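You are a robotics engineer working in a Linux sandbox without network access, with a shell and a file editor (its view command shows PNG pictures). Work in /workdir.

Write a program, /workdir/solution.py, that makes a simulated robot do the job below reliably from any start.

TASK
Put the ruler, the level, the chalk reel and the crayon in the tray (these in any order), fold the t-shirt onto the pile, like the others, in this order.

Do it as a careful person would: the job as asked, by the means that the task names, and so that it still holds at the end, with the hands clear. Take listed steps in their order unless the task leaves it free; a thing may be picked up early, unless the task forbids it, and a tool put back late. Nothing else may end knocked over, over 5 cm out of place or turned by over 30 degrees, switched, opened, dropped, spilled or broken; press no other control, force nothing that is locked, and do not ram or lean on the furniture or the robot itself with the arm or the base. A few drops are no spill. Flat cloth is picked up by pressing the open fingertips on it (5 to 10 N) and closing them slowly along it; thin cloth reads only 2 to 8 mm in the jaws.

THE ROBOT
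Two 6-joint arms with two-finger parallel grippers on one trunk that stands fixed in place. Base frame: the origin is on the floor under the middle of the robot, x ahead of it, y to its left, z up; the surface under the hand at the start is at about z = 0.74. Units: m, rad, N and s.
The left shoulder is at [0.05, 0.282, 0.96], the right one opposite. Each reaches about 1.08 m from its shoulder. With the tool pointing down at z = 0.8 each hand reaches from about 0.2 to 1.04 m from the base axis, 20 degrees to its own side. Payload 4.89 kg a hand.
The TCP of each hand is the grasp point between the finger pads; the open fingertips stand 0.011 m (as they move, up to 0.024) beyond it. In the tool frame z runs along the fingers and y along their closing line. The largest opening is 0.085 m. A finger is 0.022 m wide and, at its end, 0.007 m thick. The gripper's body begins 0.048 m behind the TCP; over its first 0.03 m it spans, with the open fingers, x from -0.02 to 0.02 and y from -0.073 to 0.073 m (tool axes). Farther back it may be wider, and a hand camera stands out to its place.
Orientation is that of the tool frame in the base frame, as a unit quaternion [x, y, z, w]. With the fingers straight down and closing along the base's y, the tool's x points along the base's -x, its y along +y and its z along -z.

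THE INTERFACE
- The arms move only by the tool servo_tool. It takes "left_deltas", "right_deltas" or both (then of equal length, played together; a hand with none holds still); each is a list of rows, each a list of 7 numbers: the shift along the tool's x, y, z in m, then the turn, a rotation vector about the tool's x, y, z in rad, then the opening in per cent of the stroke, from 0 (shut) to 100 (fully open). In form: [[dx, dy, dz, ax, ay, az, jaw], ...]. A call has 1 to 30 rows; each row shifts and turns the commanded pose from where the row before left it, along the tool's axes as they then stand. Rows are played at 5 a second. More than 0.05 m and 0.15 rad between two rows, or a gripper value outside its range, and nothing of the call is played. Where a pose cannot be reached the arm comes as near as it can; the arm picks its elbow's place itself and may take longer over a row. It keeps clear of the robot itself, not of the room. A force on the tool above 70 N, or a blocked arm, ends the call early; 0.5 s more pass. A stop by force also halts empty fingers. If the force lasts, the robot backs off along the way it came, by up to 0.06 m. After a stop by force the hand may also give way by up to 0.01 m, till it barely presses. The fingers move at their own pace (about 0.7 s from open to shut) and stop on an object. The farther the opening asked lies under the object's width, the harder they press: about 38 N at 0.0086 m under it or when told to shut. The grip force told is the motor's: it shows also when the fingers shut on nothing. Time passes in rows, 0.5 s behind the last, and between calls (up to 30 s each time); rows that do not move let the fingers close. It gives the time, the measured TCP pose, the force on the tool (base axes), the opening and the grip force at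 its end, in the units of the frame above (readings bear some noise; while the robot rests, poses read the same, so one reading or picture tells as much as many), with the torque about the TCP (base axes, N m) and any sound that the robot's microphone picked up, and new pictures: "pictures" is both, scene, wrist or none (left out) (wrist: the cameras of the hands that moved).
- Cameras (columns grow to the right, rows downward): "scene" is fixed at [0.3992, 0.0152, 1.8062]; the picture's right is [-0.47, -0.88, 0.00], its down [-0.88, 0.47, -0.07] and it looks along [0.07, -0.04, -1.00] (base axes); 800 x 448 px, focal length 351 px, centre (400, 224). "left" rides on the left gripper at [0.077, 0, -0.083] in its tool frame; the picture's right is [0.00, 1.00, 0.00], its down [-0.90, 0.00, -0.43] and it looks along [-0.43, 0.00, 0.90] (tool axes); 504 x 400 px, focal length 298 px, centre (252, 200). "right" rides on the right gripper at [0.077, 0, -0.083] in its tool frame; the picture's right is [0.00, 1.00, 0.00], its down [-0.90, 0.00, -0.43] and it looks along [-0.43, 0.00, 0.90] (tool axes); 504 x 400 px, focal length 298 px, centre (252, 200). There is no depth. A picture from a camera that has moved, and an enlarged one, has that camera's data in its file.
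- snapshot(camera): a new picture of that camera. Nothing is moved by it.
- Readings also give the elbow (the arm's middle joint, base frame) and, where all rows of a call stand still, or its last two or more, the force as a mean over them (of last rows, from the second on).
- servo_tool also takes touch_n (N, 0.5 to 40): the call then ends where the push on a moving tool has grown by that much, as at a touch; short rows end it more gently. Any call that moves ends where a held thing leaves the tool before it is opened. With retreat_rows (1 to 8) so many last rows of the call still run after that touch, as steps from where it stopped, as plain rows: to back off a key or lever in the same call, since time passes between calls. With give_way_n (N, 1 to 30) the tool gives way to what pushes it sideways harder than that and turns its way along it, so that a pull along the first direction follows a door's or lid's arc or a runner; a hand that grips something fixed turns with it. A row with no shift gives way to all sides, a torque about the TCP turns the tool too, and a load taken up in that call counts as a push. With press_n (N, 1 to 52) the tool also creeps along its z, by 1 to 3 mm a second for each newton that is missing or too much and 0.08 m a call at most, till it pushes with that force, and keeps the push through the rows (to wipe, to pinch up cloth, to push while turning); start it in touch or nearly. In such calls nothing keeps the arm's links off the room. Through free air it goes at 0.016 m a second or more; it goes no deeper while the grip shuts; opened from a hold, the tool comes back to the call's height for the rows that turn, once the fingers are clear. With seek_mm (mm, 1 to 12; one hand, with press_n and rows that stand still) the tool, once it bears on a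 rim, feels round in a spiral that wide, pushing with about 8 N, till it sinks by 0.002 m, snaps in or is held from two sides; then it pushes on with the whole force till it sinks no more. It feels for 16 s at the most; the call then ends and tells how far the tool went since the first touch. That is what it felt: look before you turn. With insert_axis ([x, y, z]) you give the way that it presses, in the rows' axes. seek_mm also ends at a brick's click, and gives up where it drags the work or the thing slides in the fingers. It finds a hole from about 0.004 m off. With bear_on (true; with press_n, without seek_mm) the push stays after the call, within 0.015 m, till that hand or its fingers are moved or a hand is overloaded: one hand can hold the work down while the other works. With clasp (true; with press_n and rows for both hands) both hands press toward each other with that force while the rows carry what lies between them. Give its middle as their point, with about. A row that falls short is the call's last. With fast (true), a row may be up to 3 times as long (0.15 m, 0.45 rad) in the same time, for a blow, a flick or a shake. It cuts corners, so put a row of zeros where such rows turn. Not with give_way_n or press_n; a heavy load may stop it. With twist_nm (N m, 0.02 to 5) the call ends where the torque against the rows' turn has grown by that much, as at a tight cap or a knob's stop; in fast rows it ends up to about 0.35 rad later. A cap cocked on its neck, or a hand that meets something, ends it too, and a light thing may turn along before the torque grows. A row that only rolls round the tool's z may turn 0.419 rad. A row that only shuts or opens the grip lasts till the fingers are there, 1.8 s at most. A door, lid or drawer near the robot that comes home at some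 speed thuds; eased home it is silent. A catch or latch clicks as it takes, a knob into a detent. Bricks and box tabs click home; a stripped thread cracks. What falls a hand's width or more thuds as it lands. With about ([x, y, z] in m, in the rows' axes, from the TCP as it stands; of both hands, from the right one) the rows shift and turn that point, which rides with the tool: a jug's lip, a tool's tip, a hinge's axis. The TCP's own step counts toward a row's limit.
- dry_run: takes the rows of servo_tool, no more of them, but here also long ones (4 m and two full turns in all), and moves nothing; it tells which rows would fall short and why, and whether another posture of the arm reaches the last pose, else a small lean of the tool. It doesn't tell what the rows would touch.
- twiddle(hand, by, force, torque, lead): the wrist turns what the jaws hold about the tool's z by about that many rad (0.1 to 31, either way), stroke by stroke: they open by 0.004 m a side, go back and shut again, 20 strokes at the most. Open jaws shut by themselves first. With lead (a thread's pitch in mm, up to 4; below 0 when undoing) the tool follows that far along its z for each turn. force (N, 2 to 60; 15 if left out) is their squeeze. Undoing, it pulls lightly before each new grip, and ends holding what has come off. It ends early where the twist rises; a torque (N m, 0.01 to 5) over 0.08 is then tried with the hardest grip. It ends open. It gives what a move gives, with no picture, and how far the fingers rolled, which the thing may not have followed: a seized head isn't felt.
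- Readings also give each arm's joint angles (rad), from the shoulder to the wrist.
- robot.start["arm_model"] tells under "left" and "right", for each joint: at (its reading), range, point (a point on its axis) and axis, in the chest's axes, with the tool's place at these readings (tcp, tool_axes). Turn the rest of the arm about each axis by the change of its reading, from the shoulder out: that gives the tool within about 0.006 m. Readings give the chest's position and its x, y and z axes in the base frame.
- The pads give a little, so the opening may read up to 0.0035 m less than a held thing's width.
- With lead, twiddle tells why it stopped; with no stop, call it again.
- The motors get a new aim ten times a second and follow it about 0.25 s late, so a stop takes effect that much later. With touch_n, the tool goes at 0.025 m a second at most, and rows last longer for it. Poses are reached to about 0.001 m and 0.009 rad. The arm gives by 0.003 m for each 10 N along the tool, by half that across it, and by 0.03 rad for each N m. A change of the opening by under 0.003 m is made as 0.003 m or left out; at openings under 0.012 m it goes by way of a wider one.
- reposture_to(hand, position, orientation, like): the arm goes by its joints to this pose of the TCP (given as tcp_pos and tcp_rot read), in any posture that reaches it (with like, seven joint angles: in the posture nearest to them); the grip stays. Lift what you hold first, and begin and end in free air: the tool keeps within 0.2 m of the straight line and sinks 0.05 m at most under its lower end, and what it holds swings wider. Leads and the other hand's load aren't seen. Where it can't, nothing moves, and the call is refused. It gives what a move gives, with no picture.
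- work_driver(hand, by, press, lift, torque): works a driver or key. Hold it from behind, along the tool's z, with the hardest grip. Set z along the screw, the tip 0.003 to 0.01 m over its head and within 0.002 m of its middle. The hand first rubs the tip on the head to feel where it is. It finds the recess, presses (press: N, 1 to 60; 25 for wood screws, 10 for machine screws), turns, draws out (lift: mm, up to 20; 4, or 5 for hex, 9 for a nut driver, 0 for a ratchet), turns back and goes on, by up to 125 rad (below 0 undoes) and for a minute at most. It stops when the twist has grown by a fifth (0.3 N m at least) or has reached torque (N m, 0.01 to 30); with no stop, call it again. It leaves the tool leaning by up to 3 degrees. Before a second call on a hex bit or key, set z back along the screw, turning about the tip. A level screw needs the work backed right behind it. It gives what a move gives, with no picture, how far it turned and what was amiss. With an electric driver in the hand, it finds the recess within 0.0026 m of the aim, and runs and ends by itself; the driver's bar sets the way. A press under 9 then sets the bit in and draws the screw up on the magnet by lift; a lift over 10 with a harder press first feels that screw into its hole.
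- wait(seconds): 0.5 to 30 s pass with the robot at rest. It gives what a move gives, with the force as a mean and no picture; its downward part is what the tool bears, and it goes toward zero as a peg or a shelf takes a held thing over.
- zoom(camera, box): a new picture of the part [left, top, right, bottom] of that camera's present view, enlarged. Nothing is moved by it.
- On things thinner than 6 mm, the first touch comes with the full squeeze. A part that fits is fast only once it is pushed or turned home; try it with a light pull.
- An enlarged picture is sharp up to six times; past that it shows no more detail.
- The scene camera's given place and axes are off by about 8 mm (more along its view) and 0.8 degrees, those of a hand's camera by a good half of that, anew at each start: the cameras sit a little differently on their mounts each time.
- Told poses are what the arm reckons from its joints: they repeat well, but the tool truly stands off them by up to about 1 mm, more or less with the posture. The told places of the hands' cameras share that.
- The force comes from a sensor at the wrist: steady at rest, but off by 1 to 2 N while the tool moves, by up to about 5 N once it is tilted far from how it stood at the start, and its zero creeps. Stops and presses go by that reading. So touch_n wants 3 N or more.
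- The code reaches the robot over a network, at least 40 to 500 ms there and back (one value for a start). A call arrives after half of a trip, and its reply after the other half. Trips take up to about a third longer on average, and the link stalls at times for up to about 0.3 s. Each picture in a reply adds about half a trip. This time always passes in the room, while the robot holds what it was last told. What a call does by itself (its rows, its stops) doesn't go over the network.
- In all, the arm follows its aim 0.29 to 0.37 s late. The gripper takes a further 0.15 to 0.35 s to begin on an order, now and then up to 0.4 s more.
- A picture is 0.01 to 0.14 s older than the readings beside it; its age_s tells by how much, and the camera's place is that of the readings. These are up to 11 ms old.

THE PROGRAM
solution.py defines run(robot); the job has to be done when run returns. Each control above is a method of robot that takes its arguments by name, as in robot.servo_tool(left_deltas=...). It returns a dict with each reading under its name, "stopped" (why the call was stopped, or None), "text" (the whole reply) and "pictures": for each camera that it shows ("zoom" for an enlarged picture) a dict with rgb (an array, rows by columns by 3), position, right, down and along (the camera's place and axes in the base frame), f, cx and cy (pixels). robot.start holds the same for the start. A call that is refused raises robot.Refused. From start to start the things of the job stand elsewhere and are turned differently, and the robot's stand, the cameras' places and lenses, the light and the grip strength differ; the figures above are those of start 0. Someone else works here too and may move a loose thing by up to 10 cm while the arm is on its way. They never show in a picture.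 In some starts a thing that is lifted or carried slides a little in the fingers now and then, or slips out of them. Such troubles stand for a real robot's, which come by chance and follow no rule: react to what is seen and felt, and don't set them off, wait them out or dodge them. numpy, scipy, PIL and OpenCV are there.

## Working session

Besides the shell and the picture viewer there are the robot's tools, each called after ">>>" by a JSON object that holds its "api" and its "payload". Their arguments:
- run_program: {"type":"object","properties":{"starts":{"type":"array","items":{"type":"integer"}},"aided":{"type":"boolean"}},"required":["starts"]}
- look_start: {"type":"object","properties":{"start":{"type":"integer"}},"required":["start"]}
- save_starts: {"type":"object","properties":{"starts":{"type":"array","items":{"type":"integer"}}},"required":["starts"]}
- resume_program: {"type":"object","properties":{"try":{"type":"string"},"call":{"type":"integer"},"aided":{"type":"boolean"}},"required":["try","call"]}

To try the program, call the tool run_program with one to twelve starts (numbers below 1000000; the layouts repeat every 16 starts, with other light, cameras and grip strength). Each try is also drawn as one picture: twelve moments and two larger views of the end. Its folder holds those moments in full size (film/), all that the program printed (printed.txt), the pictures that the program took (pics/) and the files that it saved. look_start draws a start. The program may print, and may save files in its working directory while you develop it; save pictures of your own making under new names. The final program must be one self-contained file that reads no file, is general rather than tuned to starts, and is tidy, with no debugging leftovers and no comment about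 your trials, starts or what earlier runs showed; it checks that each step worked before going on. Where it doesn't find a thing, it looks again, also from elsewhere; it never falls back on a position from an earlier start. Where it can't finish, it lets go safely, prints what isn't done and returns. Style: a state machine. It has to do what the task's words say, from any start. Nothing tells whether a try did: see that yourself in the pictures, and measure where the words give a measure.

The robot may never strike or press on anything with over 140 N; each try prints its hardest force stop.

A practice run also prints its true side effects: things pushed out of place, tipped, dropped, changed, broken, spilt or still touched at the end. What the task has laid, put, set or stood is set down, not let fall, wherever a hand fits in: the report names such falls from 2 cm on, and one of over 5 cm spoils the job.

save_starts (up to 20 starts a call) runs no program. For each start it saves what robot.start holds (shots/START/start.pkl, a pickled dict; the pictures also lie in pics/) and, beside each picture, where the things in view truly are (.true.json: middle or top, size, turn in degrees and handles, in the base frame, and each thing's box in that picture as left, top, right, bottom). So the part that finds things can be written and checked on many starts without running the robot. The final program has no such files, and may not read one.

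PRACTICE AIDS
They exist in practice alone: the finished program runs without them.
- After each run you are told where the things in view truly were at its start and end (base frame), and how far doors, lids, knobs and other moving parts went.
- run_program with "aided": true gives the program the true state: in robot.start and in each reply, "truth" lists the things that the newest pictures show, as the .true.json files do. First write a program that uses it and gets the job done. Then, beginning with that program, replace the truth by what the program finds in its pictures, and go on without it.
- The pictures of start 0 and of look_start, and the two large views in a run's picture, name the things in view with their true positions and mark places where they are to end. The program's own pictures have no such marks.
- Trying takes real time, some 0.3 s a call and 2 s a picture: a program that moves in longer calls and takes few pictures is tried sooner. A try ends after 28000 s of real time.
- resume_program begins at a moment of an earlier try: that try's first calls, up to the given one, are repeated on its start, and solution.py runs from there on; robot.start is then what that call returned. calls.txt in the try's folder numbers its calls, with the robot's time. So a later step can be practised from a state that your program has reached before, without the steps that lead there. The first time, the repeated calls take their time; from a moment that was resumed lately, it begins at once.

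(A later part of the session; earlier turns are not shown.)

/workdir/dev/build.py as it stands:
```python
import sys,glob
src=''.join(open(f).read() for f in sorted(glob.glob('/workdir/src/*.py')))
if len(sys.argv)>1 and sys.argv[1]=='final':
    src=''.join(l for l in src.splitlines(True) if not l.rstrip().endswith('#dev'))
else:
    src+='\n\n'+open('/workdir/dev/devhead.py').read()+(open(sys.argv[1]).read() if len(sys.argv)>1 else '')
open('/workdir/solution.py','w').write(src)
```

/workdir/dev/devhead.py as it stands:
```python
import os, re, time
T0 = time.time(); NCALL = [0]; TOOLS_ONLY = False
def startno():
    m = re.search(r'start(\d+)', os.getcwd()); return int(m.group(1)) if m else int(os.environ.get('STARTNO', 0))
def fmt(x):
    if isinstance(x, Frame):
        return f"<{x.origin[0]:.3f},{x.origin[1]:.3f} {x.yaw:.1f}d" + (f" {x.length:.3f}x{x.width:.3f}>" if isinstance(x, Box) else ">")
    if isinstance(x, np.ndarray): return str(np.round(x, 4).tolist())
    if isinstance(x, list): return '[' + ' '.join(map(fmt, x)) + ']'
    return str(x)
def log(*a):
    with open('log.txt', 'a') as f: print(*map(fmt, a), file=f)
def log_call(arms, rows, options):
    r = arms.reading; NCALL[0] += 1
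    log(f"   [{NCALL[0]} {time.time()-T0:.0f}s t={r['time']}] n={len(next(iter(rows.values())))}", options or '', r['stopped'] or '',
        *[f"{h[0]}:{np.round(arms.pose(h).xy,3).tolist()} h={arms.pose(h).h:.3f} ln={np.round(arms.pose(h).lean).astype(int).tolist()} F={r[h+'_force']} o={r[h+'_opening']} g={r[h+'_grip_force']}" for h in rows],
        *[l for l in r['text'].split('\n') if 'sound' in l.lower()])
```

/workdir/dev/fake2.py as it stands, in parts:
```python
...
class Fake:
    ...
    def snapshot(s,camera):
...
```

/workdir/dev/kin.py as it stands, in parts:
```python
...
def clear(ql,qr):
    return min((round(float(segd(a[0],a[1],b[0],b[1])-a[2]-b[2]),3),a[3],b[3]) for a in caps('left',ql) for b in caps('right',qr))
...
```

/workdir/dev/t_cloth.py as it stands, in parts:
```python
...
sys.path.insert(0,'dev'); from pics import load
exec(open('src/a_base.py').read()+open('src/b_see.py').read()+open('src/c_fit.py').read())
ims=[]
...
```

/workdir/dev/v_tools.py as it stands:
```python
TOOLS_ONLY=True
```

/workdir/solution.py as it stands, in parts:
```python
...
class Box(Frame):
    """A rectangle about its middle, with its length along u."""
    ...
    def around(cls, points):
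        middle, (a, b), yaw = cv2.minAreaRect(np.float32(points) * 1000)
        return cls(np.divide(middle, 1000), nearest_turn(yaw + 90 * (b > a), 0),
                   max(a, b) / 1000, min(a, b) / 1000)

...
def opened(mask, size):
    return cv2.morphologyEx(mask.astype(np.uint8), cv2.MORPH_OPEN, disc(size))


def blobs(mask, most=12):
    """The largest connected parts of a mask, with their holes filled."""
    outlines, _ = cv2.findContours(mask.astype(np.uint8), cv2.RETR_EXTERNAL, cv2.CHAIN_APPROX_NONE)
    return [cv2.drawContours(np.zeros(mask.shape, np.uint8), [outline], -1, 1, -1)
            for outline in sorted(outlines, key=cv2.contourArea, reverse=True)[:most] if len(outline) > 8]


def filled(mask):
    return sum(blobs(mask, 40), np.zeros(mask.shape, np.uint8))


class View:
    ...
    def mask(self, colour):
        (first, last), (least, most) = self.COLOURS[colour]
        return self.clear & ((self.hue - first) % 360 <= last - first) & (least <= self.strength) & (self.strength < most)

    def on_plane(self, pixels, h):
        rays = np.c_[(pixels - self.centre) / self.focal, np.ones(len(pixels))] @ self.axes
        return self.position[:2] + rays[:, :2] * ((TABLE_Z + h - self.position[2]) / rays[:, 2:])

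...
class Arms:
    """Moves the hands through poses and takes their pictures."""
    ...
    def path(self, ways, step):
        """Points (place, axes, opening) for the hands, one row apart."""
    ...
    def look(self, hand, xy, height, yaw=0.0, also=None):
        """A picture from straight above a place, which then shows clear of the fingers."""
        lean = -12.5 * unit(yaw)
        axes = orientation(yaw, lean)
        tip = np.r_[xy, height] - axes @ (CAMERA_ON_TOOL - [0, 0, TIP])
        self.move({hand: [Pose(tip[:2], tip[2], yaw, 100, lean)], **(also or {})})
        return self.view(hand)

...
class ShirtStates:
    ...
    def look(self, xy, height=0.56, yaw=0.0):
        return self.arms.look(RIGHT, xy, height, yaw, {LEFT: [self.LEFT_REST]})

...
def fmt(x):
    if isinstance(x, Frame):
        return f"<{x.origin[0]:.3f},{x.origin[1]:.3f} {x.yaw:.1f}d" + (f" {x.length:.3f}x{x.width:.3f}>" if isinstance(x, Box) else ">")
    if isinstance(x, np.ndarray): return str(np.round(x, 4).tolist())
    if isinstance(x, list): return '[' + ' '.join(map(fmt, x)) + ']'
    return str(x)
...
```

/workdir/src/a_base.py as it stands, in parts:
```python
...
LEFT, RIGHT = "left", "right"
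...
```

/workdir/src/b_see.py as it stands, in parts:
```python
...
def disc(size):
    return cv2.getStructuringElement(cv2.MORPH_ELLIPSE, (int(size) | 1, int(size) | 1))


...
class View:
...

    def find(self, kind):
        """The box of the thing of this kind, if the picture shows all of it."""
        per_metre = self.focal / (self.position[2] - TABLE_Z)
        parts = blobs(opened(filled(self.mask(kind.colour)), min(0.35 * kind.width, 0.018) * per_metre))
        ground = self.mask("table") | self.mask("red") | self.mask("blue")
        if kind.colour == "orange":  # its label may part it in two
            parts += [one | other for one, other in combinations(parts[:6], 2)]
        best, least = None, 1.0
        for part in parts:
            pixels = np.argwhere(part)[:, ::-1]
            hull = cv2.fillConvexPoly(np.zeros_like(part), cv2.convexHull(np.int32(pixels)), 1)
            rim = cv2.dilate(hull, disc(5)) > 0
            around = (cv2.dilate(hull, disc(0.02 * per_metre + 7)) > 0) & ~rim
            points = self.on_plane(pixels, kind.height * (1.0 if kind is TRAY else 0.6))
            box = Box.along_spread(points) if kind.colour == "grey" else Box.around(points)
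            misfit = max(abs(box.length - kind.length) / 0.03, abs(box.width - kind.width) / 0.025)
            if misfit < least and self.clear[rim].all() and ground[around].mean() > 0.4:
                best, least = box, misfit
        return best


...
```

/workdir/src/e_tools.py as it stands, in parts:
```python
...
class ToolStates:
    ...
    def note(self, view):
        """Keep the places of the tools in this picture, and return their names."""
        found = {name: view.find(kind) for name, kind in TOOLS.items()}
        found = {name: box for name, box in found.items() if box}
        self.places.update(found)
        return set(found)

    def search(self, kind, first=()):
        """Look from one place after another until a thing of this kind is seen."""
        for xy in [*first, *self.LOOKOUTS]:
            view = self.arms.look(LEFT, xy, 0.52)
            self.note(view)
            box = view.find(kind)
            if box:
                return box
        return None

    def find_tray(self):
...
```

```bash
cd /workdir; cat dev/fake2.py
```

```text
import sys, json, pickle, numpy as np, importlib.util, os, cv2
sys.path.insert(0,'/workdir/dev')
from kin import fk,ik,clear,Rot,AM
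def rot(a): a=np.radians(a); return np.array([[np.cos(a),-np.sin(a)],[np.sin(a),np.cos(a)]])
SH=np.array([[0,.248],[.43,.248],[.405,.29],[.53,.37],[.64,.22],[.675,.13],[.693,.08],[.678,0]]); SH=np.r_[SH,SH[-2::-1]*[1,-1]]
class Layer:
    def __init__(s,c,yaw,polys,h): s.c=np.array(c[:2],float); s.yaw=yaw; s.polys=polys; s.h=h; s.crop=None
    def loc(s,p): return (p-s.c)@rot(s.yaw)
def rect(l,w,c=(0,0)): return np.array([[1,1],[1,-1],[-1,-1],[-1,1]])*[l/2,w/2]+c
BLUE=(66,105,145); WH=(220,215,205)
def shirtpolys(du=0): return [(SH+[du,0],BLUE),(rect(.065,.14,(.47+du,.01)),WH),(rect(.02,.03,(.48+du,.04)),BLUE),(rect(.028,.15,(.405+du,0)),WH),(rect(.008,.04,(.45+du,-.08)),WH)]
class Fake:
    class Refused(Exception): pass
    def __init__(s,n,verbose=True):
        s.start=pickle.load(open(f'/workdir/shots/{n}/start.pkl','rb')); T={}
        for c in('scene','left','right'):
            for t in json.load(open(f'/workdir/shots/{n}/pics/000_{c}.true.json'))['things']:
                if 'centre' in t: T[t['name']]=t
        s.q={h:np.array(s.start[h+'_joint angles']) for h in('left','right')}; s.t=0; s.n=0; s.v=verbose
        s.cmd={h:fk(h,s.q[h]) for h in s.q}; s.jaw={h:100 for h in s.q}; s.open={h:0.085 for h in s.q}; s.held={}
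        o=np.array(T['blue t-shirt']['own_corners'])[:2,:2].mean(0); s.o=o; L=s.L={}
        L['pile']=Layer(o+[0.174,-0.4255],1,shirtpolys(-0.515),0.025); L['pile'].crop=(-0.178,9,-.14,.14)
        L['shirt']=Layer(o,3,shirtpolys(),0.003); s.stage=0; s.home=L['pile'].c.copy()
        L['tray']=Layer(T['tray']['centre'],T['tray']['yaw'],[(rect(.17,.2),(200,60,50))],0.04)
        for k,col,w in(('ruler',(210,175,50),.024),('level',(45,140,65),.032),('chalk reel',(140,142,146),.052),('crayon',(215,100,35),.016)):
            L[k]=Layer(T[k]['centre'],T[k]['yaw'],[(rect(T[k]['size'][0],w),col)],0.012); L[k].w=w
    def reply(s):
        r=dict(s.start); r['time']=round(s.t,1); r['stopped']=None; r['text']=''
        for h in s.q:
            p,R=s.cmd[h]; r[h+'_tcp_pos']=list(np.round(p,4)); r[h+'_tcp_rot']=list(Rot.from_matrix(R).as_quat()); r[h+'_joint angles']=list(s.q[h])
            r[h+'_opening']=round(s.open[h],4); r[h+'_grip_force']=30. if s.jaw[h]==0 else 0.
        return r
    def snapshot(s,camera):
        p,R=s.cmd[camera]; pos=p+R@[0.077,0,-0.083]; a=np.arcsin(0.431)
        pic=dict(position=pos,right=R@[0,1,0],down=R@[-np.cos(a),0,-np.sin(a)],along=R@[-np.sin(a),0,np.cos(a)],f=297.6,cx=252.,cy=200.)
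        X,Y=np.meshgrid(np.arange(504)+.5-252,np.arange(400)+.5-200); ray=X[...,None]/297.6*pic['right']+Y[...,None]/297.6*pic['down']+pic['along']
        im=np.empty((400,504,3),np.uint8); im[:]=(128,102,82)
        for k,l in s.L.items():
            P=l.loc(pos[:2]+ray[...,:2]*((0.74+l.h-pos[2])/np.minimum(ray[...,2:],-1e-3))); tex=np.zeros((1600,1600,4),np.uint8)
            for poly,col in l.polys: cv2.fillPoly(tex,[np.int32(poly*1000+800)],(*col,255))
            o=cv2.remap(tex,np.float32(P[...,0]*1000+800),np.float32(P[...,1]*1000+800),cv2.INTER_NEAREST); m=o[...,3]>0
            if l.crop: m&=(P[...,0]>l.crop[0])&(P[...,0]<l.crop[1])&(P[...,1]>l.crop[2])&(P[...,1]<l.crop[3])
            im[m]=o[m][:,:3]
        pic['rgb']=im; r=s.reply(); r['pictures']={camera:pic}; s.t+=0.2; return r
    def wait(s,seconds): s.t+=seconds; return s.reply()
    def tip(s,h): p,R=s.cmd[h]; return p+0.024*R[:,2]
    def yaw(s,h): x=-s.cmd[h][1][:,0]; return np.degrees(np.arctan2(x[1],x[0]))
    def events(s,D,kw,old):
        for h in D:
            t=s.tip(h)
            if s.jaw[h]==0 and old[h]>0:
                s.open[h]=0.0
                if 'press_n' in kw: s.held[h]=('shirt',s.L['shirt'].loc(t[:2])); s.open[h]=0.0035 if s.stage==0 else 0.007
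                for k in('ruler','level','chalk reel','crayon'):
                    if np.linalg.norm(s.L[k].c-t[:2])<0.02 and t[2]<0.76: s.held[h]=(k,s.L[k].yaw-s.yaw(h)); s.open[h]=s.L[k].w-0.002
            elif s.jaw[h]>0: s.open[h]=s.jaw[h]*0.00085
        rel=[h for h in D if h in s.held and s.jaw[h]>0]
        if rel and s.held[rel[0]][0]=='shirt':
            l=s.L['shirt']; m=np.array([s.held[h][1] for h in rel]); w=np.array([s.tip(h)[:2] for h in rel])
            if len(rel)==2: l.yaw=np.degrees(np.arctan2(*(w[0]-w[1])[::-1])-np.arctan2(*(m[0]-m[1])[::-1])); l.yaw=(l.yaw+180)%360-180
            l.c=w.mean(0)-rot(l.yaw)@m.mean(0)
            if s.stage==0: l.crop=(m[0,0],9,-9,9); l.h=0.008
            elif s.stage==1: l.crop=(l.crop[0]+0.012,9,-0.15,m[0,1]); l.h=0.018
            else: l.h=0.055
            s.stage+=1
        for h in rel:
            k,d=s.held.pop(h)
            if k!='shirt': s.L[k].c=s.tip(h)[:2]; s.L[k].yaw=s.yaw(h)+d
        t=s.tip('right'); P=s.L['pile']; u,v=P.loc(t[:2])
        if t[2]<0.745 and abs(u)<0.15 and abs(v)<0.154 and s.jaw['right']==100:
            d=rot(P.yaw)@[0,v-np.sign(v)*0.154]; P.c+=d
            if s.stage>2: s.L['shirt'].c+=d
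    def servo_tool(s,left_deltas=None,right_deltas=None,**kw):
        D={h:d for h,d in(('left',left_deltas),('right',right_deltas)) if d}; n=len(next(iter(D.values()))); s.n+=1
        assert n<=30; wc=(9,); we=(0,); lim=(9,); json.dumps(D)
        for i in range(n):
            old=dict(s.jaw)
            for h in D:
                r=np.array(D[h][i]); k=3 if kw.get('fast') else 1; assert np.linalg.norm(r[:3])<=0.05*k and (np.linalg.norm(r[3:6])<=0.15*k or not r[:5].any()) and 0<=r[6]<=100,r
                p,R=s.cmd[h]; p=p+R@r[:3]; R=R@Rot.from_rotvec(r[3:6]).as_matrix(); s.cmd[h]=(p,R); s.jaw[h]=r[6]
                s.q[h],e=ik(h,p,R,s.q[h],it=20); we=max(we,(round(float(e),3),h,i,np.round(p,2).tolist()))
                rg=np.array(AM[h]['range']); m=np.minimum(s.q[h]-rg[:,0],rg[:,1]-s.q[h]); m[2]=9; m[3]=min(2.83-s.q[h][3],s.q[h][3]-0.2)
                lim=min(lim,(round(float(m.min()),2),h,int(m.argmin()),i,np.round(p,2).tolist()))
            s.events(D,kw,old)
            if i%3==0 or i==n-1: wc=min(wc,clear(s.q['left'],s.q['right'])+(i,))
        s.t+=n*0.2+0.8
        if s.v and (wc[0]<0.11 or we[0]>0.002 or lim[0]<0.07):
            st=[l for l in open('log.txt') if l.startswith('==')][-1].strip()
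            print('  !!',st,'call',s.n,wc if wc[0]<0.11 else '', ('err',we) if we[0]>0.002 else '',('lim',lim) if lim[0]<0.07 else '')
        return s.reply()
if __name__=='__main__':
    for n in sys.argv[1:]:
        os.makedirs(f'/tmp/fake/start{n}',exist_ok=True); os.chdir(f'/tmp/fake/start{n}'); open('log.txt','w').close()
        spec=importlib.util.spec_from_file_location('sol','/workdir/solution.py'); m=importlib.util.module_from_spec(spec); spec.loader.exec_module(m)
        print('start',n); f=Fake(int(n)%16); m.run(f); L=f.L
        print('  time',round(f.t),'calls',f.n,'pile off',np.round(L['pile'].c-f.home,3),'shirt',np.round(L['pile'].loc(L['shirt'].c+rot(L['shirt'].yaw)@[0.515,0]),3),[l.strip() for l in open('log.txt') if l.startswith('rest')],flush=True)
```

```bash
cd /workdir; python3 dev/build.py; python3 dev/fake2.py 11; cat /tmp/fake/start11/log.txt | cut -c1-200 | head -30
```

```text
start 11
Not done: the tray is not to be seen
  time 58 calls 22 pile off [0. 0.] shirt [0.348 0.446] []
== find_tray
   [1 0s t=1.6] n=4   r:[0.479, -0.52] h=0.339 ln=[0, 0] F=[0.0, 0.0, 0.0] o=0.085 g=0.0
   [2 0s t=3.2] n=4   l:[0.492, 0.17] h=0.399 ln=[-12, 0] F=[0.0, 0.0, 0.0] o=0.085 g=0.0
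   [3 0s t=5.2] n=5   l:[0.672, 0.17] h=0.399 ln=[-12, 0] F=[0.0, 0.0, 0.0] o=0.085 g=0.0
   [4 0s t=7.6] n=7   l:[0.472, 0.4] h=0.399 ln=[-12, 0] F=[0.0, 0.0, 0.0] o=0.085 g=0.0
   [5 1s t=10.8] n=11   l:[0.472, -0.08] h=0.399 ln=[-12, 0] F=[0.0, 0.0, 0.0] o=0.085 g=0.0
   [6 1s t=14.2] n=12   l:[0.672, 0.4] h=0.399 ln=[-12, 0] F=[0.0, 0.0, 0.0] o=0.085 g=0.0
   [7 1s t=17.4] n=11   l:[0.672, -0.08] h=0.399 ln=[0, -10] F=[0.0, 0.0, 0.0] o=0.085 g=0.0
   [8 1s t=19.8] n=7   l:[0.852, 0.15] h=0.399 ln=[14, -9] F=[0.0, 0.0, 0.0] o=0.085 g=0.0
   [9 1s t=22.4] n=8   l:[0.492, 0.17] h=0.399 ln=[-12, 0] F=[0.0, 0.0, 0.0] o=0.085 g=0.0
   [10 1s t=24.4] n=5   l:[0.672, 0.17] h=0.399 ln=[-12, 0] F=[0.0, 0.0, 0.0] o=0.085 g=0.0
   [11 2s t=26.8] n=7   l:[0.472, 0.4] h=0.399 ln=[-12, 0] F=[0.0, 0.0, 0.0] o=0.085 g=0.0
   [12 2s t=30.0] n=11   l:[0.472, -0.08] h=0.399 ln=[-12, 0] F=[0.0, 0.0, 0.0] o=0.085 g=0.0
   [13 2s t=33.4] n=12   l:[0.672, 0.4] h=0.399 ln=[-12, 0] F=[0.0, 0.0, 0.0] o=0.085 g=0.0
   [14 2s t=36.6] n=11   l:[0.672, -0.08] h=0.399 ln=[0, -10] F=[0.0, 0.0, 0.0] o=0.085 g=0.0
   [15 2s t=39.0] n=7   l:[0.852, 0.15] h=0.399 ln=[14, -9] F=[0.0, 0.0, 0.0] o=0.085 g=0.0
   [16 2s t=41.6] n=8   l:[0.492, 0.17] h=0.399 ln=[-12, 0] F=[0.0, 0.0, 0.0] o=0.085 g=0.0
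   [17 3s t=43.6] n=5   l:[0.672, 0.17] h=0.399 ln=[-12, 0] F=[0.0, 0.0, 0.0] o=0.085 g=0.0
   [18 3s t=46.0] n=7   l:[0.472, 0.4] h=0.399 ln=[-12, 0] F=[0.0, 0.0, 0.0] o=0.085 g=0.0
   [19 3s t=49.2] n=11   l:[0.472, -0.08] h=0.399 ln=[-12, 0] F=[0.0, 0.0, 0.0] o=0.085 g=0.0
   [20 3s t=52.6] n=12   l:[0.672, 0.4] h=0.399 ln=[-12, 0] F=[0.0, 0.0, 0.0] o=0.085 g=0.0
   [21 3s t=55.8] n=11   l:[0.672, -0.08] h=0.399 ln=[0, -10] F=[0.0, 0.0, 0.0] o=0.085 g=0.0
   [22 3s t=58.2] n=7   l:[0.852, 0.15] h=0.399 ln=[14, -9] F=[0.0, 0.0, 0.0] o=0.085 g=0.0
```

```bash
cd /workdir; cat > /tmp/dbg.py <<'E'
import sys,os; sys.path.insert(0,'/workdir/dev'); sys.path.insert(0,'/workdir')
os.chdir('/tmp/fake/start11')
from fake2 import *
import solution as m
f=Fake(11); a=m.Arms(f); print(f.L['tray'].c)
v=a.look('left',(0.44,0.17),0.52)
k=m.TRAY; per=v.focal/(v.position[2]-0.74)
print(v.table_tint, v.mask('red').sum(), v.mask('table').sum(), v.position)
parts=m.blobs(m.opened(m.filled(v.mask('red')),0.018*per)); print(len(parts))
for p in parts:
    px=np.argwhere(p)[:,::-1]; b=m.Box.around(v.on_plane(px,0.04)); print(m.fmt(b))
cv2.imwrite('/workdir/v/a.png',f.snapshot('left')['pictures']['left']['rgb'][...,::-1]//(2-v.clear[...,None]))
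E
python3 /tmp/dbg.py
```

```text
[0.532 0.102]
[ 0.21936283 -0.20909177] 12415 111007 [0.43973324 0.17022421 1.26030213]
1
<0.532,0.102 1.0d 0.201x0.171>
```

```bash
cd /workdir; cat >> /tmp/dbg.py <<'E'
print(m.fmt(v.find(k)))
hull = cv2.fillConvexPoly(np.zeros_like(p), cv2.convexHull(np.int32(px)), 1)
rim = cv2.dilate(hull, m.disc(5)) > 0
print(hull.sum(), rim.sum(), v.clear[rim].mean())
E
python3 /tmp/dbg.py
```

```text
[0.532 0.102]
[ 0.21936283 -0.20909177] 12415 111007 [0.43973324 0.17022421 1.26030213]
1
<0.532,0.102 1.0d 0.201x0.171>
None
12545 13436 0.9930782971122358
```

View /workdir/v/a.png

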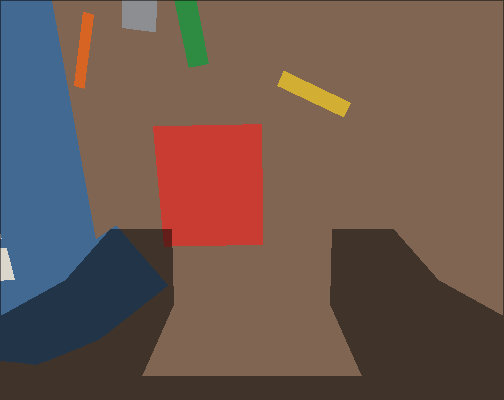

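```bash
cd /workdir; python3 - <<'E'
import re
p='src/b_see.py'; s=open(p).read()
s=s.replace('''    def find(self, kind):
        """The box of the thing of this kind, if the picture shows all of it."""''','''    def find(self, kind, whole=True):
        """The box of the thing of this kind, if the picture shows all of it (or else a good part)."""''')
s=s.replace('''            misfit = max(abs(box.length - kind.length) / 0.03, abs(box.width - kind.width) / 0.025)
            if misfit < least and self.clear[rim].all() and ground[around].mean() > 0.4:
''','''            excess = np.array([box.length - kind.length, box.width - kind.width])
            misfit = np.max(np.maximum(excess / (0.03, 0.025), -excess / shortfall))
            if misfit < least and self.clear[rim].all() == whole and ground[around].mean() > (0.4 if whole else 0.25):
''')
s=s.replace('''        best, least = None, 1.0
''','''        best, least = None, 1.0
        shortfall = (0.03, 0.025) if whole else (0.7 * kind.length, 0.7 * kind.width)
''')
open(p,'w').write(s)
p='src/e_tools.py'; s=open(p).read()
s=s.replace('''            view = self.arms.look(LEFT, xy, 0.52)
            self.note(view)
            box = view.find(kind)
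            if box:
                return box
        return None
''','''            for _ in range(2):
                view = self.arms.look(LEFT, np.clip(xy, (0.34, -0.12), (0.82, 0.55)), 0.52)
                self.note(view)
                box, part = view.find(kind), view.find(kind, whole=False)
                if box:
                    return box
                if not part:
                    break
                xy = part.origin
        return None
''')
open(p,'w').write(s)
E
python3 dev/build.py; time python3 dev/fake2.py 11; grep -v '^   \[' /tmp/fake/start11/log.txt | cut -c1-200 | head -80
```

```text
start 11
  !! == fetch_pile call 69 (0.108, 'w2', 'w3', 0)  
  !! == lift_onto_pile call 73 (0.094, 'w2', 'w3', 18)  
  !! == lift_onto_pile call 74 (0.094, 'w2', 'w3', 0)  
  !! == lift_onto_pile call 75 (0.094, 'w2', 'w3', 0)  
  !! == lift_onto_pile call 76 (0.081, 'w2', 'w3', 6)  
  !! == lift_onto_pile call 77 (0.081, 'w2', 'w3', 0)  
  !! == lift_onto_pile call 78 (0.088, 'w2', 'sh', 0)  
  !! == lift_onto_pile call 79 (0.091, 'w2', 'sh', 0)  
  time 241 calls 91 pile off [-0.  0.] shirt [0.008 0.001] ['rest 0.082 from 0.321']
== find_tray
tray <0.532,0.102 1.0d 0.201x0.171> [-0.0, 0.0]
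== choose_tool
== take_tool
chalk reel <0.244,0.001 -7.1d 0.079x0.052>
== stow_tool
set down chalk reel (0, 0) -0.008
== check_tray
  check chalk reel [-0.052, 0.026]
== choose_tool
== take_tool
level <0.290,0.077 10.0d 0.101x0.033>
== stow_tool
set down level (0, 0) -0.008
== check_tray
  check chalk reel [-0.052, 0.026]
  check level [-0.004, -0.02]
== choose_tool
== take_tool
ruler <0.383,0.271 66.0d 0.119x0.025>
== stow_tool
set down ruler (0, 0) -0.008
== check_tray
  check chalk reel [-0.052, 0.026]
  check level [-0.004, -0.02]
  check ruler [0.037, -0.0]
== choose_tool
== take_tool
crayon <0.318,-0.094 -15.0d 0.111x0.017>
== stow_tool
set down crayon (0, 0) -0.008
== check_tray
  check chalk reel [-0.052, 0.026]
  check level [-0.004, -0.02]
  check ruler [0.037, -0.0]
  check crayon [0.07, 0.0]
== choose_tool
== find_shirt
shirt <0.563,-0.371 2.9d> False [[-0.344, -0.356], [0.344, 0.358]]
shirt <0.563,-0.370 3.2d> False [[-0.344, -0.358], [0.344, 0.356]]
shirt <0.563,-0.370 3.2d> True [[-0.344, -0.358], [0.344, 0.356]]
== find_pile
pile <0.391,-0.814 1.0d 0.353x0.280> [0.0002, 0.0]
== fold_in_half
== fold_sides
half <0.361,-0.381 3.2d> 1.0 [[0.0, 0.358] [0.0, 0.366] [0.0, 0.358] [0.002, 0.326]]
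place <0.203,-0.160 1.0d> [-0.177, 0.657]
== fetch_pile
packet <0.398,-0.156 0.8d 0.365x0.290> <0.234,-0.153 0.8d> 1.0
== lift_onto_pile
pile now <0.388,-0.477 1.1d 0.351x0.280> <0.385,-0.478 1.0d 0.353x0.280>
rest 0.082 from 0.321
== finish_drag
== return_pile
real	0m16.501s
user	0m16.419s
sys	0m0.771s
```

```bash
cd /workdir; cat dev/kin.py; (python3 dev/fake2.py 0 1 2 3 4 5 6 7 > /tmp/f1.txt &  python3 dev/fake2.py 8 9 10 12 13 14 15 > /tmp/f2.txt; wait); cat /tmp/f1.txt /tmp/f2.txt | cut -c1-170
```

```text
import numpy as np, pickle
from scipy.spatial.transform import Rotation as Rot
st=pickle.load(open('/workdir/shots/0/start.pkl','rb'))
AM=st['arm_model']; CH=np.array([0,0,0.96])
def fk(hand,q,pts=False):
    m=AM[hand]; R=np.eye(3); t=np.zeros(3); P=[];A=[]
    for i in range(7):
        a=np.array(m['axis'][i]); p=np.array(m['point'][i])
        P.append(R@p+t+CH); A.append(R@a)
        if not a.any(): continue
        Ri=Rot.from_rotvec(a/np.linalg.norm(a)*(q[i]-m['at'][i])).as_matrix()
        t=R@(p-Ri@p)+t; R=R@Ri
    pos=R@np.array(m['tcp'])+t+CH; Rt=R@np.array(m['tool_axes']).T
    return (pos,Rt,np.array(P),np.array(A)) if pts else (pos,Rt)
def ik(hand,pos,R,q0=None,it=100):
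    m=AM[hand]; q=np.array(m['at'] if q0 is None else q0,float); rg=np.array(m['range'])
    for _ in range(it):
        p,Rt,P,A=fk(hand,q,True)
        e=np.r_[pos-p,0.3*Rot.from_matrix(R@Rt.T).as_rotvec()]
        if np.linalg.norm(e)<1e-4: break
        J=np.r_[np.cross(A,p-P).T,0.3*A.T]
        dq=J.T@np.linalg.solve(J@J.T+1e-4*np.eye(6),e)
        dq*=min(1,0.3/np.abs(dq).max())
        q=np.clip(q+dq,rg[:,0],rg[:,1])
    return q,np.linalg.norm(e)
DOWN=np.diag([-1.,1,-1])
def tool(yaw=0,tilt=0,tdir=0):
    ax=np.array([np.sin(tdir),-np.cos(tdir),0])
    return Rot.from_rotvec(ax*tilt).as_matrix()@Rot.from_rotvec([0,0,yaw]).as_matrix()@DOWN
if __name__=='__main__':
    for s in (1,5):
        t=pickle.load(open(f'/workdir/shots/{s}/start.pkl','rb'))
        print(fk('left',t['left_joint angles'])[0],t['left_tcp_pos'],fk('right',t['right_joint angles'])[0],t['right_tcp_pos'])
    for z in (0.75,0.9,1.05,1.2):
      for tilt in (0,10,20,30,45,60,75,90):
        ok=[];q=None
        for r in np.arange(0.6,1.15,0.01):
            q,e=ik('right',np.array([0.06+r,-0.42,z]),tool(0,np.radians(tilt),0),q)
            if e<1e-3: ok.append(r)
        print(z,tilt,round(max(ok),2),end=' | ')
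      print()

def caps(hand,q):
    pos,R,P,A=fk(hand,q,True); n=(P[1]-P[0]); n/=np.linalg.norm(n)
    elb=P[3]+n*0.131; w=(P[6]-P[5])/0.1; z=R[:,2]
    return [(P[0]-[0,0,.1],P[0]+[0,0,.02],.06,'base'),(P[1]-n*.1,P[1]+n*.02,.06,'sh'),(P[1],elb,.05,'up'),(P[3]+n*.02,P[3]+n*.14,.055,'elb'),(P[3],P[4],.038,'fore'),
      (P[4]-n*.02,P[4]+n*.12,.04,'w1'),(P[5]-w*.01,P[5]+w*.11,.04,'w2'),(P[6]-z*.02,P[6]+z*.1,.04,'w3'),(P[6]+z*.1,pos-z*.08,.04,'grip'),
      (pos-z*.04-R[:,1]*.05,pos-z*.04+R[:,1]*.05,.022,'fing'),(pos-z*.095+R[:,0]*.04,pos-z*.095+R[:,0]*.085,.022,'cam')]
def segd(a,b,c,d):
    t=np.linspace(0,1,25)[:,None]; p=a+t*(b-a); e=d-c; s=np.clip((p-c)@e/(e@e),0,1)
    return np.linalg.norm(p-c-s[:,None]*e,axis=1).min()
def clear(ql,qr):
    return min((round(float(segd(a[0],a[1],b[0],b[1])-a[2]-b[2]),3),a[3],b[3]) for a in caps('left',ql) for b in caps('right',qr))
def solve(hand,p,R):
    m=AM[hand]; q=np.array(m['at']); p0,R0=fk(hand,q); rv=Rot.from_matrix(R0.T@R).as_rotvec()
    for t in np.linspace(0.25,1,4):
        q,e=ik(hand,p0+t*(np.array(p)-p0),R0@Rot.from_rotvec(rv*t).as_matrix(),q,it=30)
    return q,e
def T(y=0,t=0,d=0): return tool(*np.radians([y,t,d]))
def pair(pl,Rl,pr,Rr):
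    ql,el=solve('left',pl,Rl); qr,er=solve('right',pr,Rr)
    return round(float(el),3),round(float(er),3),clear(ql,qr)
start 0
  !! == fold_sides call 59 (0.1, 'w2', 'w3', 14)  ('lim', (-0.17, 'left', 3, 14, [0.63, -0.04, 1.27]))
  !! == fold_sides call 60 (0.099, 'w2', 'w3', 3)  ('lim', (0.06, 'left', 3, 0, [0.63, -0.06, 1.25]))
  !! == fold_sides call 61 (0.105, 'w2', 'w3', 0)  
  !! == fold_sides call 62 (0.105, 'w2', 'w3', 0)  
  !! == fetch_pile call 63 (0.086, 'w2', 'w3', 0)  
  !! == lift_onto_pile call 67 (0.109, 'w2', 'w3', 18)  
  !! == lift_onto_pile call 68 (0.109, 'w2', 'w3', 0)  
  !! == lift_onto_pile call 69 (0.109, 'w2', 'w3', 0)  
  time 226 calls 85 pile off [ 0. -0.] shirt [0.01  0.001] ['rest 0.144 from 0.321']
start 1
  !! == fold_sides call 60 (0.108, 'w2', 'w3', 14)  
  !! == fold_sides call 61 (0.103, 'w2', 'w3', 25)  
  !! == fold_sides call 62 (0.103, 'w2', 'w3', 0)  
  !! == fold_sides call 63 (0.103, 'w2', 'w3', 0)  
  !! == fetch_pile call 64 (0.083, 'w2', 'w3', 0)  
  !! == lift_onto_pile call 72 (0.101, 'w2', 'w3', 3)  
  time 216 calls 79 pile off [ 0. -0.] shirt [0.008 0.005] ['rest 0.0 from 0.32']
start 2
  !! == fold_sides call 64 (0.097, 'w2', 'w3', 12)  
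  !! == lift_onto_pile call 71 (0.091, 'w2', 'w3', 19)  
  !! == lift_onto_pile call 72 (0.091, 'w2', 'w3', 0)  
  !! == lift_onto_pile call 73 (0.091, 'w2', 'w3', 0)  
  !! == lift_onto_pile call 74 (0.083, 'w2', 'w3', 6)  
  !! == lift_onto_pile call 75 (0.089, 'w2', 'sh', 3)  
  !! == lift_onto_pile call 76 (0.089, 'w2', 'sh', 0)  
  !! == lift_onto_pile call 77 (0.092, 'w2', 'sh', 0)  
  time 235 calls 89 pile off [-0.  0.] shirt [0.008 0.001] ['rest 0.109 from 0.32']
start 3
  !! == fetch_pile call 63 (0.095, 'w2', 'w3', 0)  
  !! == lift_onto_pile call 70 (0.103, 'w2', 'w3', 6)  
  !! == lift_onto_pile call 71 (0.099, 'w2', 'w3', 0)  
  time 230 calls 85 pile off [ 0. -0.] shirt [0.007 0.001] ['rest 0.069 from 0.32']
start 4
  !! == fold_sides call 59 (0.108, 'w2', 'w3', 13)  
  !! == fold_sides call 60 (0.103, 'w2', 'w3', 25)  
  !! == fold_sides call 61 (0.103, 'w2', 'w3', 0)  
  !! == fold_sides call 62 (0.103, 'w2', 'w3', 0)  
  !! == fetch_pile call 63 (0.082, 'w2', 'w3', 0)  
  time 229 calls 85 pile off [ 0. -0.] shirt [0.008 0.001] ['rest 0.05 from 0.32']
start 5
  !! == fold_sides call 60 (0.105, 'w2', 'w3', 25)  
  !! == fold_sides call 61 (0.105, 'w2', 'w3', 0)  
  !! == fold_sides call 62 (0.105, 'w2', 'w3', 0)  
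  !! == fetch_pile call 63 (0.088, 'w2', 'w3', 0)  
  !! == lift_onto_pile call 71 (0.105, 'w2', 'w3', 0)  
  time 228 calls 85 pile off [ 0. -0.] shirt [0.009 0.001] ['rest 0.039 from 0.32']
start 6
  !! == fold_sides call 64 (0.105, 'w2', 'w3', 25)  
  !! == fold_sides call 65 (0.105, 'w2', 'w3', 0)  
  !! == fold_sides call 66 (0.105, 'w2', 'w3', 0)  
  !! == fetch_pile call 67 (0.09, 'w2', 'w3', 0)  
  !! == lift_onto_pile call 74 (0.098, 'w2', 'w3', 6)  
  !! == lift_onto_pile call 75 (0.078, 'w2', 'w3', 3)  
  !! == lift_onto_pile call 76 (0.098, 'w2', 'sh', 0)  
  !! == lift_onto_pile call 77 (0.102, 'w2', 'sh', 0)  
  time 221 calls 82 pile off [ 0. -0.] shirt [0.01  0.005] ['rest 0.0 from 0.319']
start 7
  !! == find_shirt call 45   ('lim', (0.06, 'right', 3, 5, [0.73, -0.17, 1.19]))
  !! == fold_sides call 57 (0.105, 'w2', 'w2', 9)  
  !! == fold_sides call 60 (0.107, 'w2', 'w3', 12)  
  !! == fold_sides call 61 (0.101, 'w2', 'w3', 25)  
  !! == fold_sides call 62 (0.101, 'w2', 'w3', 0)  
  !! == fold_sides call 63 (0.101, 'w2', 'w3', 0)  
  !! == fetch_pile call 64 (0.082, 'w2', 'w3', 0)  
  !! == lift_onto_pile call 72 (0.101, 'w2', 'w3', 3)  
  time 222 calls 79 pile off [ 0. -0.] shirt [0.008 0.005] ['rest 0.0 from 0.32']
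start 8
  !! == fold_sides call 60 (0.105, 'w2', 'w3', 14)  
  !! == fold_sides call 61 (0.1, 'w2', 'w3', 25)  
  !! == fold_sides call 62 (0.1, 'w2', 'w3', 0)  
  !! == fold_sides call 63 (0.1, 'w2', 'w3', 0)  
  !! == fetch_pile call 64 (0.077, 'w2', 'w3', 0)  
  time 231 calls 86 pile off [-0.  0.] shirt [0.009 0.001] ['rest 0.013 from 0.321']
start 9
  !! == fetch_pile call 66 (0.104, 'w2', 'w3', 0)  
  !! == lift_onto_pile call 70 (0.099, 'w2', 'w3', 18)  
  !! == lift_onto_pile call 71 (0.099, 'w2', 'w3', 0)  
  !! == lift_onto_pile call 72 (0.099, 'w2', 'w3', 0)  
  !! == lift_onto_pile call 73 (0.082, 'w2', 'w3', 7)  
  !! == lift_onto_pile call 74 (0.08, 'w2', 'w3', 0)  
  !! == lift_onto_pile call 75 (0.091, 'w2', 'sh', 0)  
  !! == lift_onto_pile call 76 (0.094, 'w2', 'sh', 0)  
  time 231 calls 88 pile off [ 0. -0.] shirt [0.009 0.001] ['rest 0.067 from 0.321']
start 10
  !! == fold_sides call 62 (0.106, 'w2', 'w3', 25)  
  !! == fold_sides call 63 (0.106, 'w2', 'w3', 0)  
  !! == fold_sides call 64 (0.106, 'w2', 'w3', 0)  
  !! == fetch_pile call 65 (0.091, 'w2', 'w3', 0)  
  !! == lift_onto_pile call 72 (0.097, 'w2', 'w3', 7)  
  !! == lift_onto_pile call 73 (0.077, 'w2', 'w3', 3)  
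  !! == lift_onto_pile call 74 (0.096, 'w2', 'sh', 0)  
  !! == lift_onto_pile call 75 (0.1, 'w2', 'sh', 0)  
  time 218 calls 80 pile off [ 0. -0.] shirt [0.007 0.005] ['rest 0.0 from 0.32']
start 12
  !! == fold_sides call 64 (0.106, 'w2', 'w3', 25)  
  !! == fold_sides call 65 (0.106, 'w2', 'w3', 0)  
  !! == fold_sides call 66 (0.106, 'w2', 'w3', 0)  
  !! == fetch_pile call 67 (0.091, 'w2', 'w3', 0)  
  !! == lift_onto_pile call 74 (0.098, 'w2', 'w3', 6)  
  !! == lift_onto_pile call 75 (0.076, 'w2', 'w3', 3)  
  !! == lift_onto_pile call 76 (0.096, 'w2', 'sh', 0)  
  !! == lift_onto_pile call 77 (0.1, 'w2', 'sh', 0)  
  time 225 calls 82 pile off [ 0. -0.] shirt [0.008 0.005] ['rest 0.0 from 0.32']
start 13
  !! == fold_sides call 60 (0.108, 'w2', 'w3', 25)  
  !! == fold_sides call 61 (0.108, 'w2', 'w3', 0)  
  !! == fold_sides call 62 (0.108, 'w2', 'w3', 0)  
  !! == fetch_pile call 63 (0.09, 'w2', 'w3', 0)  
  time 222 calls 85 pile off [ 0. -0.] shirt [0.009 0.   ] ['rest 0.106 from 0.32']
start 14
  !! == fold_sides call 63  ('err', (0.042, 'left', 13, [0.53, -0.12, 1.27])) ('lim', (-0.17, 'left', 3, 13, [0.53, -0.12, 1.27]))
  !! == fold_sides call 64 (0.106, 'w2', 'w3', 12)  ('lim', (-0.07, 'left', 3, 0, [0.53, -0.14, 1.25]))
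  !! == fetch_pile call 67 (0.108, 'w2', 'w3', 0)  
  !! == lift_onto_pile call 71 (0.09, 'w2', 'w3', 19)  
  !! == lift_onto_pile call 72 (0.09, 'w2', 'w3', 0)  
  !! == lift_onto_pile call 73 (0.09, 'w2', 'w3', 0)  
  !! == lift_onto_pile call 74 (0.09, 'w2', 'w3', 0)  
  time 232 calls 89 pile off [ 0. -0.] shirt [0.009 0.001] ['rest 0.16 from 0.32']
start 15
  !! == fold_sides call 62 (0.098, 'w2', 'w3', 12)  
  !! == lift_onto_pile call 69 (0.091, 'w2', 'w3', 18)  
  !! == lift_onto_pile call 70 (0.091, 'w2', 'w3', 0)  
  !! == lift_onto_pile call 71 (0.091, 'w2', 'w3', 0)  
  !! == lift_onto_pile call 72 (0.081, 'w2', 'w3', 6)  
  !! == lift_onto_pile call 73 (0.089, 'w2', 'sh', 4)  
  !! == lift_onto_pile call 74 (0.089, 'w2', 'sh', 0)  
  !! == lift_onto_pile call 75 (0.092, 'w2', 'sh', 0)  
  time 232 calls 87 pile off [ 0. -0.] shirt [0.008 0.001] ['rest 0.106 from 0.32']
```

```bash
cd /workdir; python3 dev/build.py dev/v_tools.py
```

```text
(no output)
```

>>> {"api": "run_program", "payload": {"starts": [0,2,7,11,13,14]}}

```text
start 0: the program ran to its end; ended at 119 s after 51 calls; force stops 0; side effects: none; picture: runs/009_start0/film.png
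truly, at the start (base frame, m): ruler middle [0.542, 0.306, 0.748], turned -35.0 degrees; tray top [0.662, 0.126, 0.744], turned 89.0 degrees; level middle [0.49, 0.175, 0.749], turned 1.0 degrees; chalk reel middle [0.414, 0.048, 0.755], turned -6.0 degrees; crayon middle [0.479, -0.02, 0.748], turned 0.0 degrees; blue t-shirt middle [0.735, -0.319, 0.742], its own corners (two of the hem, then the upper outer ends) [[0.355, -0.09, 0.742], [0.381, -0.587, 0.742], [0.936, -0.671, 0.741], [0.898, 0.052, 0.742]], the middle of its top edge [1.048, -0.303, 0.742], 100% lying open; tray middle [0.662, 0.126, 0.76], turned -91.0 degrees
truly, at the end (base frame, m): ruler middle [0.695, 0.128, 0.752], turned -93.0 degrees; tray top [0.663, 0.126, 0.744], turned 89.0 degrees; level middle [0.653, 0.109, 0.753], turned -90.0 degrees; chalk reel middle [0.612, 0.158, 0.759], turned -91.0 degrees; crayon middle [0.734, 0.126, 0.752], turned -91.0 degrees; blue t-shirt middle [0.735, -0.319, 0.742], its own corners (two of the hem, then the upper outer ends) [[0.355, -0.09, 0.742], [0.381, -0.587, 0.742], [0.936, -0.671, 0.741], [0.898, 0.052, 0.742]], the middle of its top edge [1.048, -0.303, 0.742], 100% lying open; tray middle [0.663, 0.126, 0.76], turned -91.0 degrees; folded blue t-shirt middle [0.544, -0.764, 0.769], turned -89.0 degrees; folded blue t-shirt middle [0.561, -0.759, 0.749], turned -91.0 degrees

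start 2: the program ran to its end; ended at 157 s after 81 calls; force stops 0; side effects: none; picture: runs/009_start2/film.png
truly, at the start (base frame, m): ruler middle [0.289, 0.176, 0.752], turned -32.0 degrees; tray top [0.504, 0.078, 0.744], turned 93.0 degrees; level middle [0.316, 0.071, 0.749], turned 5.0 degrees; chalk reel middle [0.259, -0.038, 0.755], turned 20.0 degrees; crayon middle [0.368, 0.333, 0.748], turned -54.0 degrees; blue t-shirt middle [0.585, -0.319, 0.742], its own corners (two of the hem, then the upper outer ends) [[0.205, -0.09, 0.742], [0.231, -0.587, 0.742], [0.786, -0.671, 0.741], [0.748, 0.052, 0.742]], the middle of its top edge [0.898, -0.303, 0.742], 100% lying open; tray middle [0.504, 0.078, 0.76], turned -87.0 degrees
truly, at the end (base frame, m): ruler middle [0.542, 0.081, 0.756], turned -87.0 degrees; tray top [0.504, 0.078, 0.744], turned 93.0 degrees; level middle [0.5, 0.058, 0.753], turned -87.0 degrees; chalk reel middle [0.45, 0.101, 0.759], turned -86.0 degrees; crayon middle [0.368, 0.333, 0.748], turned -54.0 degrees; blue t-shirt middle [0.585, -0.319, 0.742], its own corners (two of the hem, then the upper outer ends) [[0.205, -0.09, 0.742], [0.231, -0.587, 0.742], [0.786, -0.671, 0.741], [0.748, 0.052, 0.742]], the middle of its top edge [0.898, -0.303, 0.742], 100% lying open; tray middle [0.504, 0.078, 0.76], turned -87.0 degrees; folded blue t-shirt middle [0.394, -0.764, 0.769], turned -89.0 degrees; folded blue t-shirt middle [0.411, -0.759, 0.749], turned -91.0 degrees
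Not done: the crayon could not be put in the tray

start 7: the program ran to its end; ended at 106 s after 53 calls; force stops 0; side effects: none; picture: runs/009_start7/film.png
truly, at the start (base frame, m): ruler middle [0.328, 0.375, 0.752], turned -14.0 degrees; tray top [0.564, 0.32, 0.744], turned 71.0 degrees; level middle [0.431, 0.478, 0.749], turned 16.0 degrees; chalk reel middle [0.324, 0.232, 0.755], turned 7.0 degrees; crayon middle [0.372, 0.174, 0.748], turned -1.0 degrees; blue t-shirt middle [0.635, -0.169, 0.742], its own corners (two of the hem, then the upper outer ends) [[0.255, 0.06, 0.742], [0.281, -0.437, 0.742], [0.836, -0.521, 0.741], [0.798, 0.202, 0.742]], the middle of its top edge [0.948, -0.153, 0.742], 100% lying open; tray middle [0.564, 0.32, 0.76], turned -109.0 degrees
truly, at the end (base frame, m): ruler middle [0.598, 0.309, 0.756], turned -109.0 degrees; tray top [0.565, 0.319, 0.744], turned 71.0 degrees; level middle [0.552, 0.3, 0.753], turned -107.0 degrees; chalk reel middle [0.524, 0.362, 0.759], turned -108.0 degrees; crayon middle [0.631, 0.296, 0.752], turned -108.0 degrees; blue t-shirt middle [0.635, -0.169, 0.742], its own corners (two of the hem, then the upper outer ends) [[0.255, 0.06, 0.742], [0.281, -0.437, 0.742], [0.836, -0.521, 0.741], [0.798, 0.202, 0.742]], the middle of its top edge [0.948, -0.153, 0.742], 100% lying open; tray middle [0.565, 0.319, 0.76], turned -109.0 degrees; folded blue t-shirt middle [0.444, -0.614, 0.769], turned -89.0 degrees; folded blue t-shirt middle [0.461, -0.609, 0.749], turned -91.0 degrees

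start 11: the program ran to its end; ended at 52 s after 31 calls; force stops 0; side effects: none; picture: runs/009_start11/film.png
truly, at the start (base frame, m): ruler middle [0.383, 0.271, 0.748], turned -114.0 degrees; tray top [0.532, 0.102, 0.744], turned 91.0 degrees; level middle [0.29, 0.077, 0.749], turned 10.0 degrees; chalk reel middle [0.248, 0.0, 0.755], turned -7.0 degrees; crayon middle [0.318, -0.094, 0.748], turned -15.0 degrees; blue t-shirt middle [0.585, -0.369, 0.742], its own corners (two of the hem, then the upper outer ends) [[0.205, -0.14, 0.742], [0.232, -0.637, 0.742], [0.786, -0.721, 0.741], [0.748, 0.002, 0.742]], the middle of its top edge [0.898, -0.352, 0.742], 100% lying open; tray middle [0.532, 0.102, 0.76], turned -89.0 degrees
truly, at the end (base frame, m): ruler middle [0.383, 0.271, 0.748], turned -114.0 degrees; tray top [0.532, 0.102, 0.744], turned 91.0 degrees; crayon middle [0.318, -0.094, 0.748], turned -15.0 degrees; blue t-shirt middle [0.585, -0.369, 0.742], its own corners (two of the hem, then the upper outer ends) [[0.205, -0.14, 0.742], [0.232, -0.637, 0.742], [0.786, -0.721, 0.741], [0.748, 0.002, 0.742]], the middle of its top edge [0.898, -0.352, 0.742], 100% lying open
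Not done: the chalk reel could not be put in the tray

start 13: the program ran to its end; ended at 121 s after 73 calls; force stops 0; side effects: none; picture: runs/009_start13/film.png
truly, at the start (base frame, m): ruler middle [0.415, 0.229, 0.748], turned 136.0 degrees; tray top [0.605, 0.157, 0.744], turned 110.0 degrees; level middle [0.368, 0.121, 0.749], turned -175.0 degrees; chalk reel middle [0.41, 0.05, 0.755], turned -10.0 degrees; crayon middle [0.371, -0.03, 0.748], turned -13.0 degrees; blue t-shirt middle [0.685, -0.319, 0.742], its own corners (two of the hem, then the upper outer ends) [[0.305, -0.09, 0.742], [0.331, -0.587, 0.742], [0.886, -0.671, 0.741], [0.848, 0.052, 0.742]], the middle of its top edge [0.998, -0.303, 0.742], 100% lying open; tray middle [0.605, 0.157, 0.76], turned -70.0 degrees
truly, at the end (base frame, m): ruler middle [0.641, 0.17, 0.752], turned 111.0 degrees; tray top [0.605, 0.157, 0.744], turned 110.0 degrees; level middle [0.605, 0.134, 0.753], turned 112.0 degrees; chalk reel middle [0.547, 0.165, 0.759], turned -69.0 degrees; crayon middle [0.371, -0.03, 0.748], turned -13.0 degrees; blue t-shirt middle [0.685, -0.319, 0.742], its own corners (two of the hem, then the upper outer ends) [[0.305, -0.09, 0.742], [0.331, -0.587, 0.742], [0.886, -0.671, 0.741], [0.848, 0.052, 0.742]], the middle of its top edge [0.998, -0.303, 0.742], 100% lying open; tray middle [0.605, 0.157, 0.76], turned -70.0 degrees; folded blue t-shirt middle [0.494, -0.764, 0.769], turned -89.0 degrees; folded blue t-shirt middle [0.511, -0.759, 0.749], turned -91.0 degrees
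Not done: the crayon could not be put in the tray

start 14: the program ran to its end; ended at 141 s after 75 calls; force stops 0; side effects: none; picture: runs/009_start14/film.png
truly, at the start (base frame, m): ruler middle [0.41, 0.235, 0.748], turned 153.0 degrees; tray top [0.515, 0.053, 0.744], turned 95.0 degrees; level middle [0.318, 0.119, 0.749], turned -8.0 degrees; chalk reel middle [0.324, 0.011, 0.755], turned 3.0 degrees; crayon middle [0.305, -0.103, 0.748], turned 10.0 degrees; blue t-shirt middle [0.635, -0.369, 0.742], its own corners (two of the hem, then the upper outer ends) [[0.255, -0.14, 0.742], [0.282, -0.637, 0.742], [0.836, -0.721, 0.741], [0.798, 0.002, 0.742]], the middle of its top edge [0.948, -0.352, 0.742], 100% lying open; tray middle [0.515, 0.053, 0.76], turned -85.0 degrees
truly, at the end (base frame, m): ruler middle [0.553, 0.055, 0.752], turned 95.0 degrees; tray top [0.515, 0.053, 0.744], turned 95.0 degrees; level middle [0.508, 0.031, 0.753], turned -84.0 degrees; chalk reel middle [0.461, 0.077, 0.759], turned -84.0 degrees; crayon middle [0.305, -0.103, 0.748], turned 10.0 degrees; blue t-shirt middle [0.635, -0.369, 0.742], its own corners (two of the hem, then the upper outer ends) [[0.255, -0.14, 0.742], [0.282, -0.637, 0.742], [0.836, -0.721, 0.741], [0.798, 0.002, 0.742]], the middle of its top edge [0.948, -0.352, 0.742], 100% lying open; tray middle [0.515, 0.053, 0.76], turned -85.0 degrees; folded blue t-shirt middle [0.444, -0.814, 0.769], turned -89.0 degrees
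Not done: the crayon could not be put in the tray
```

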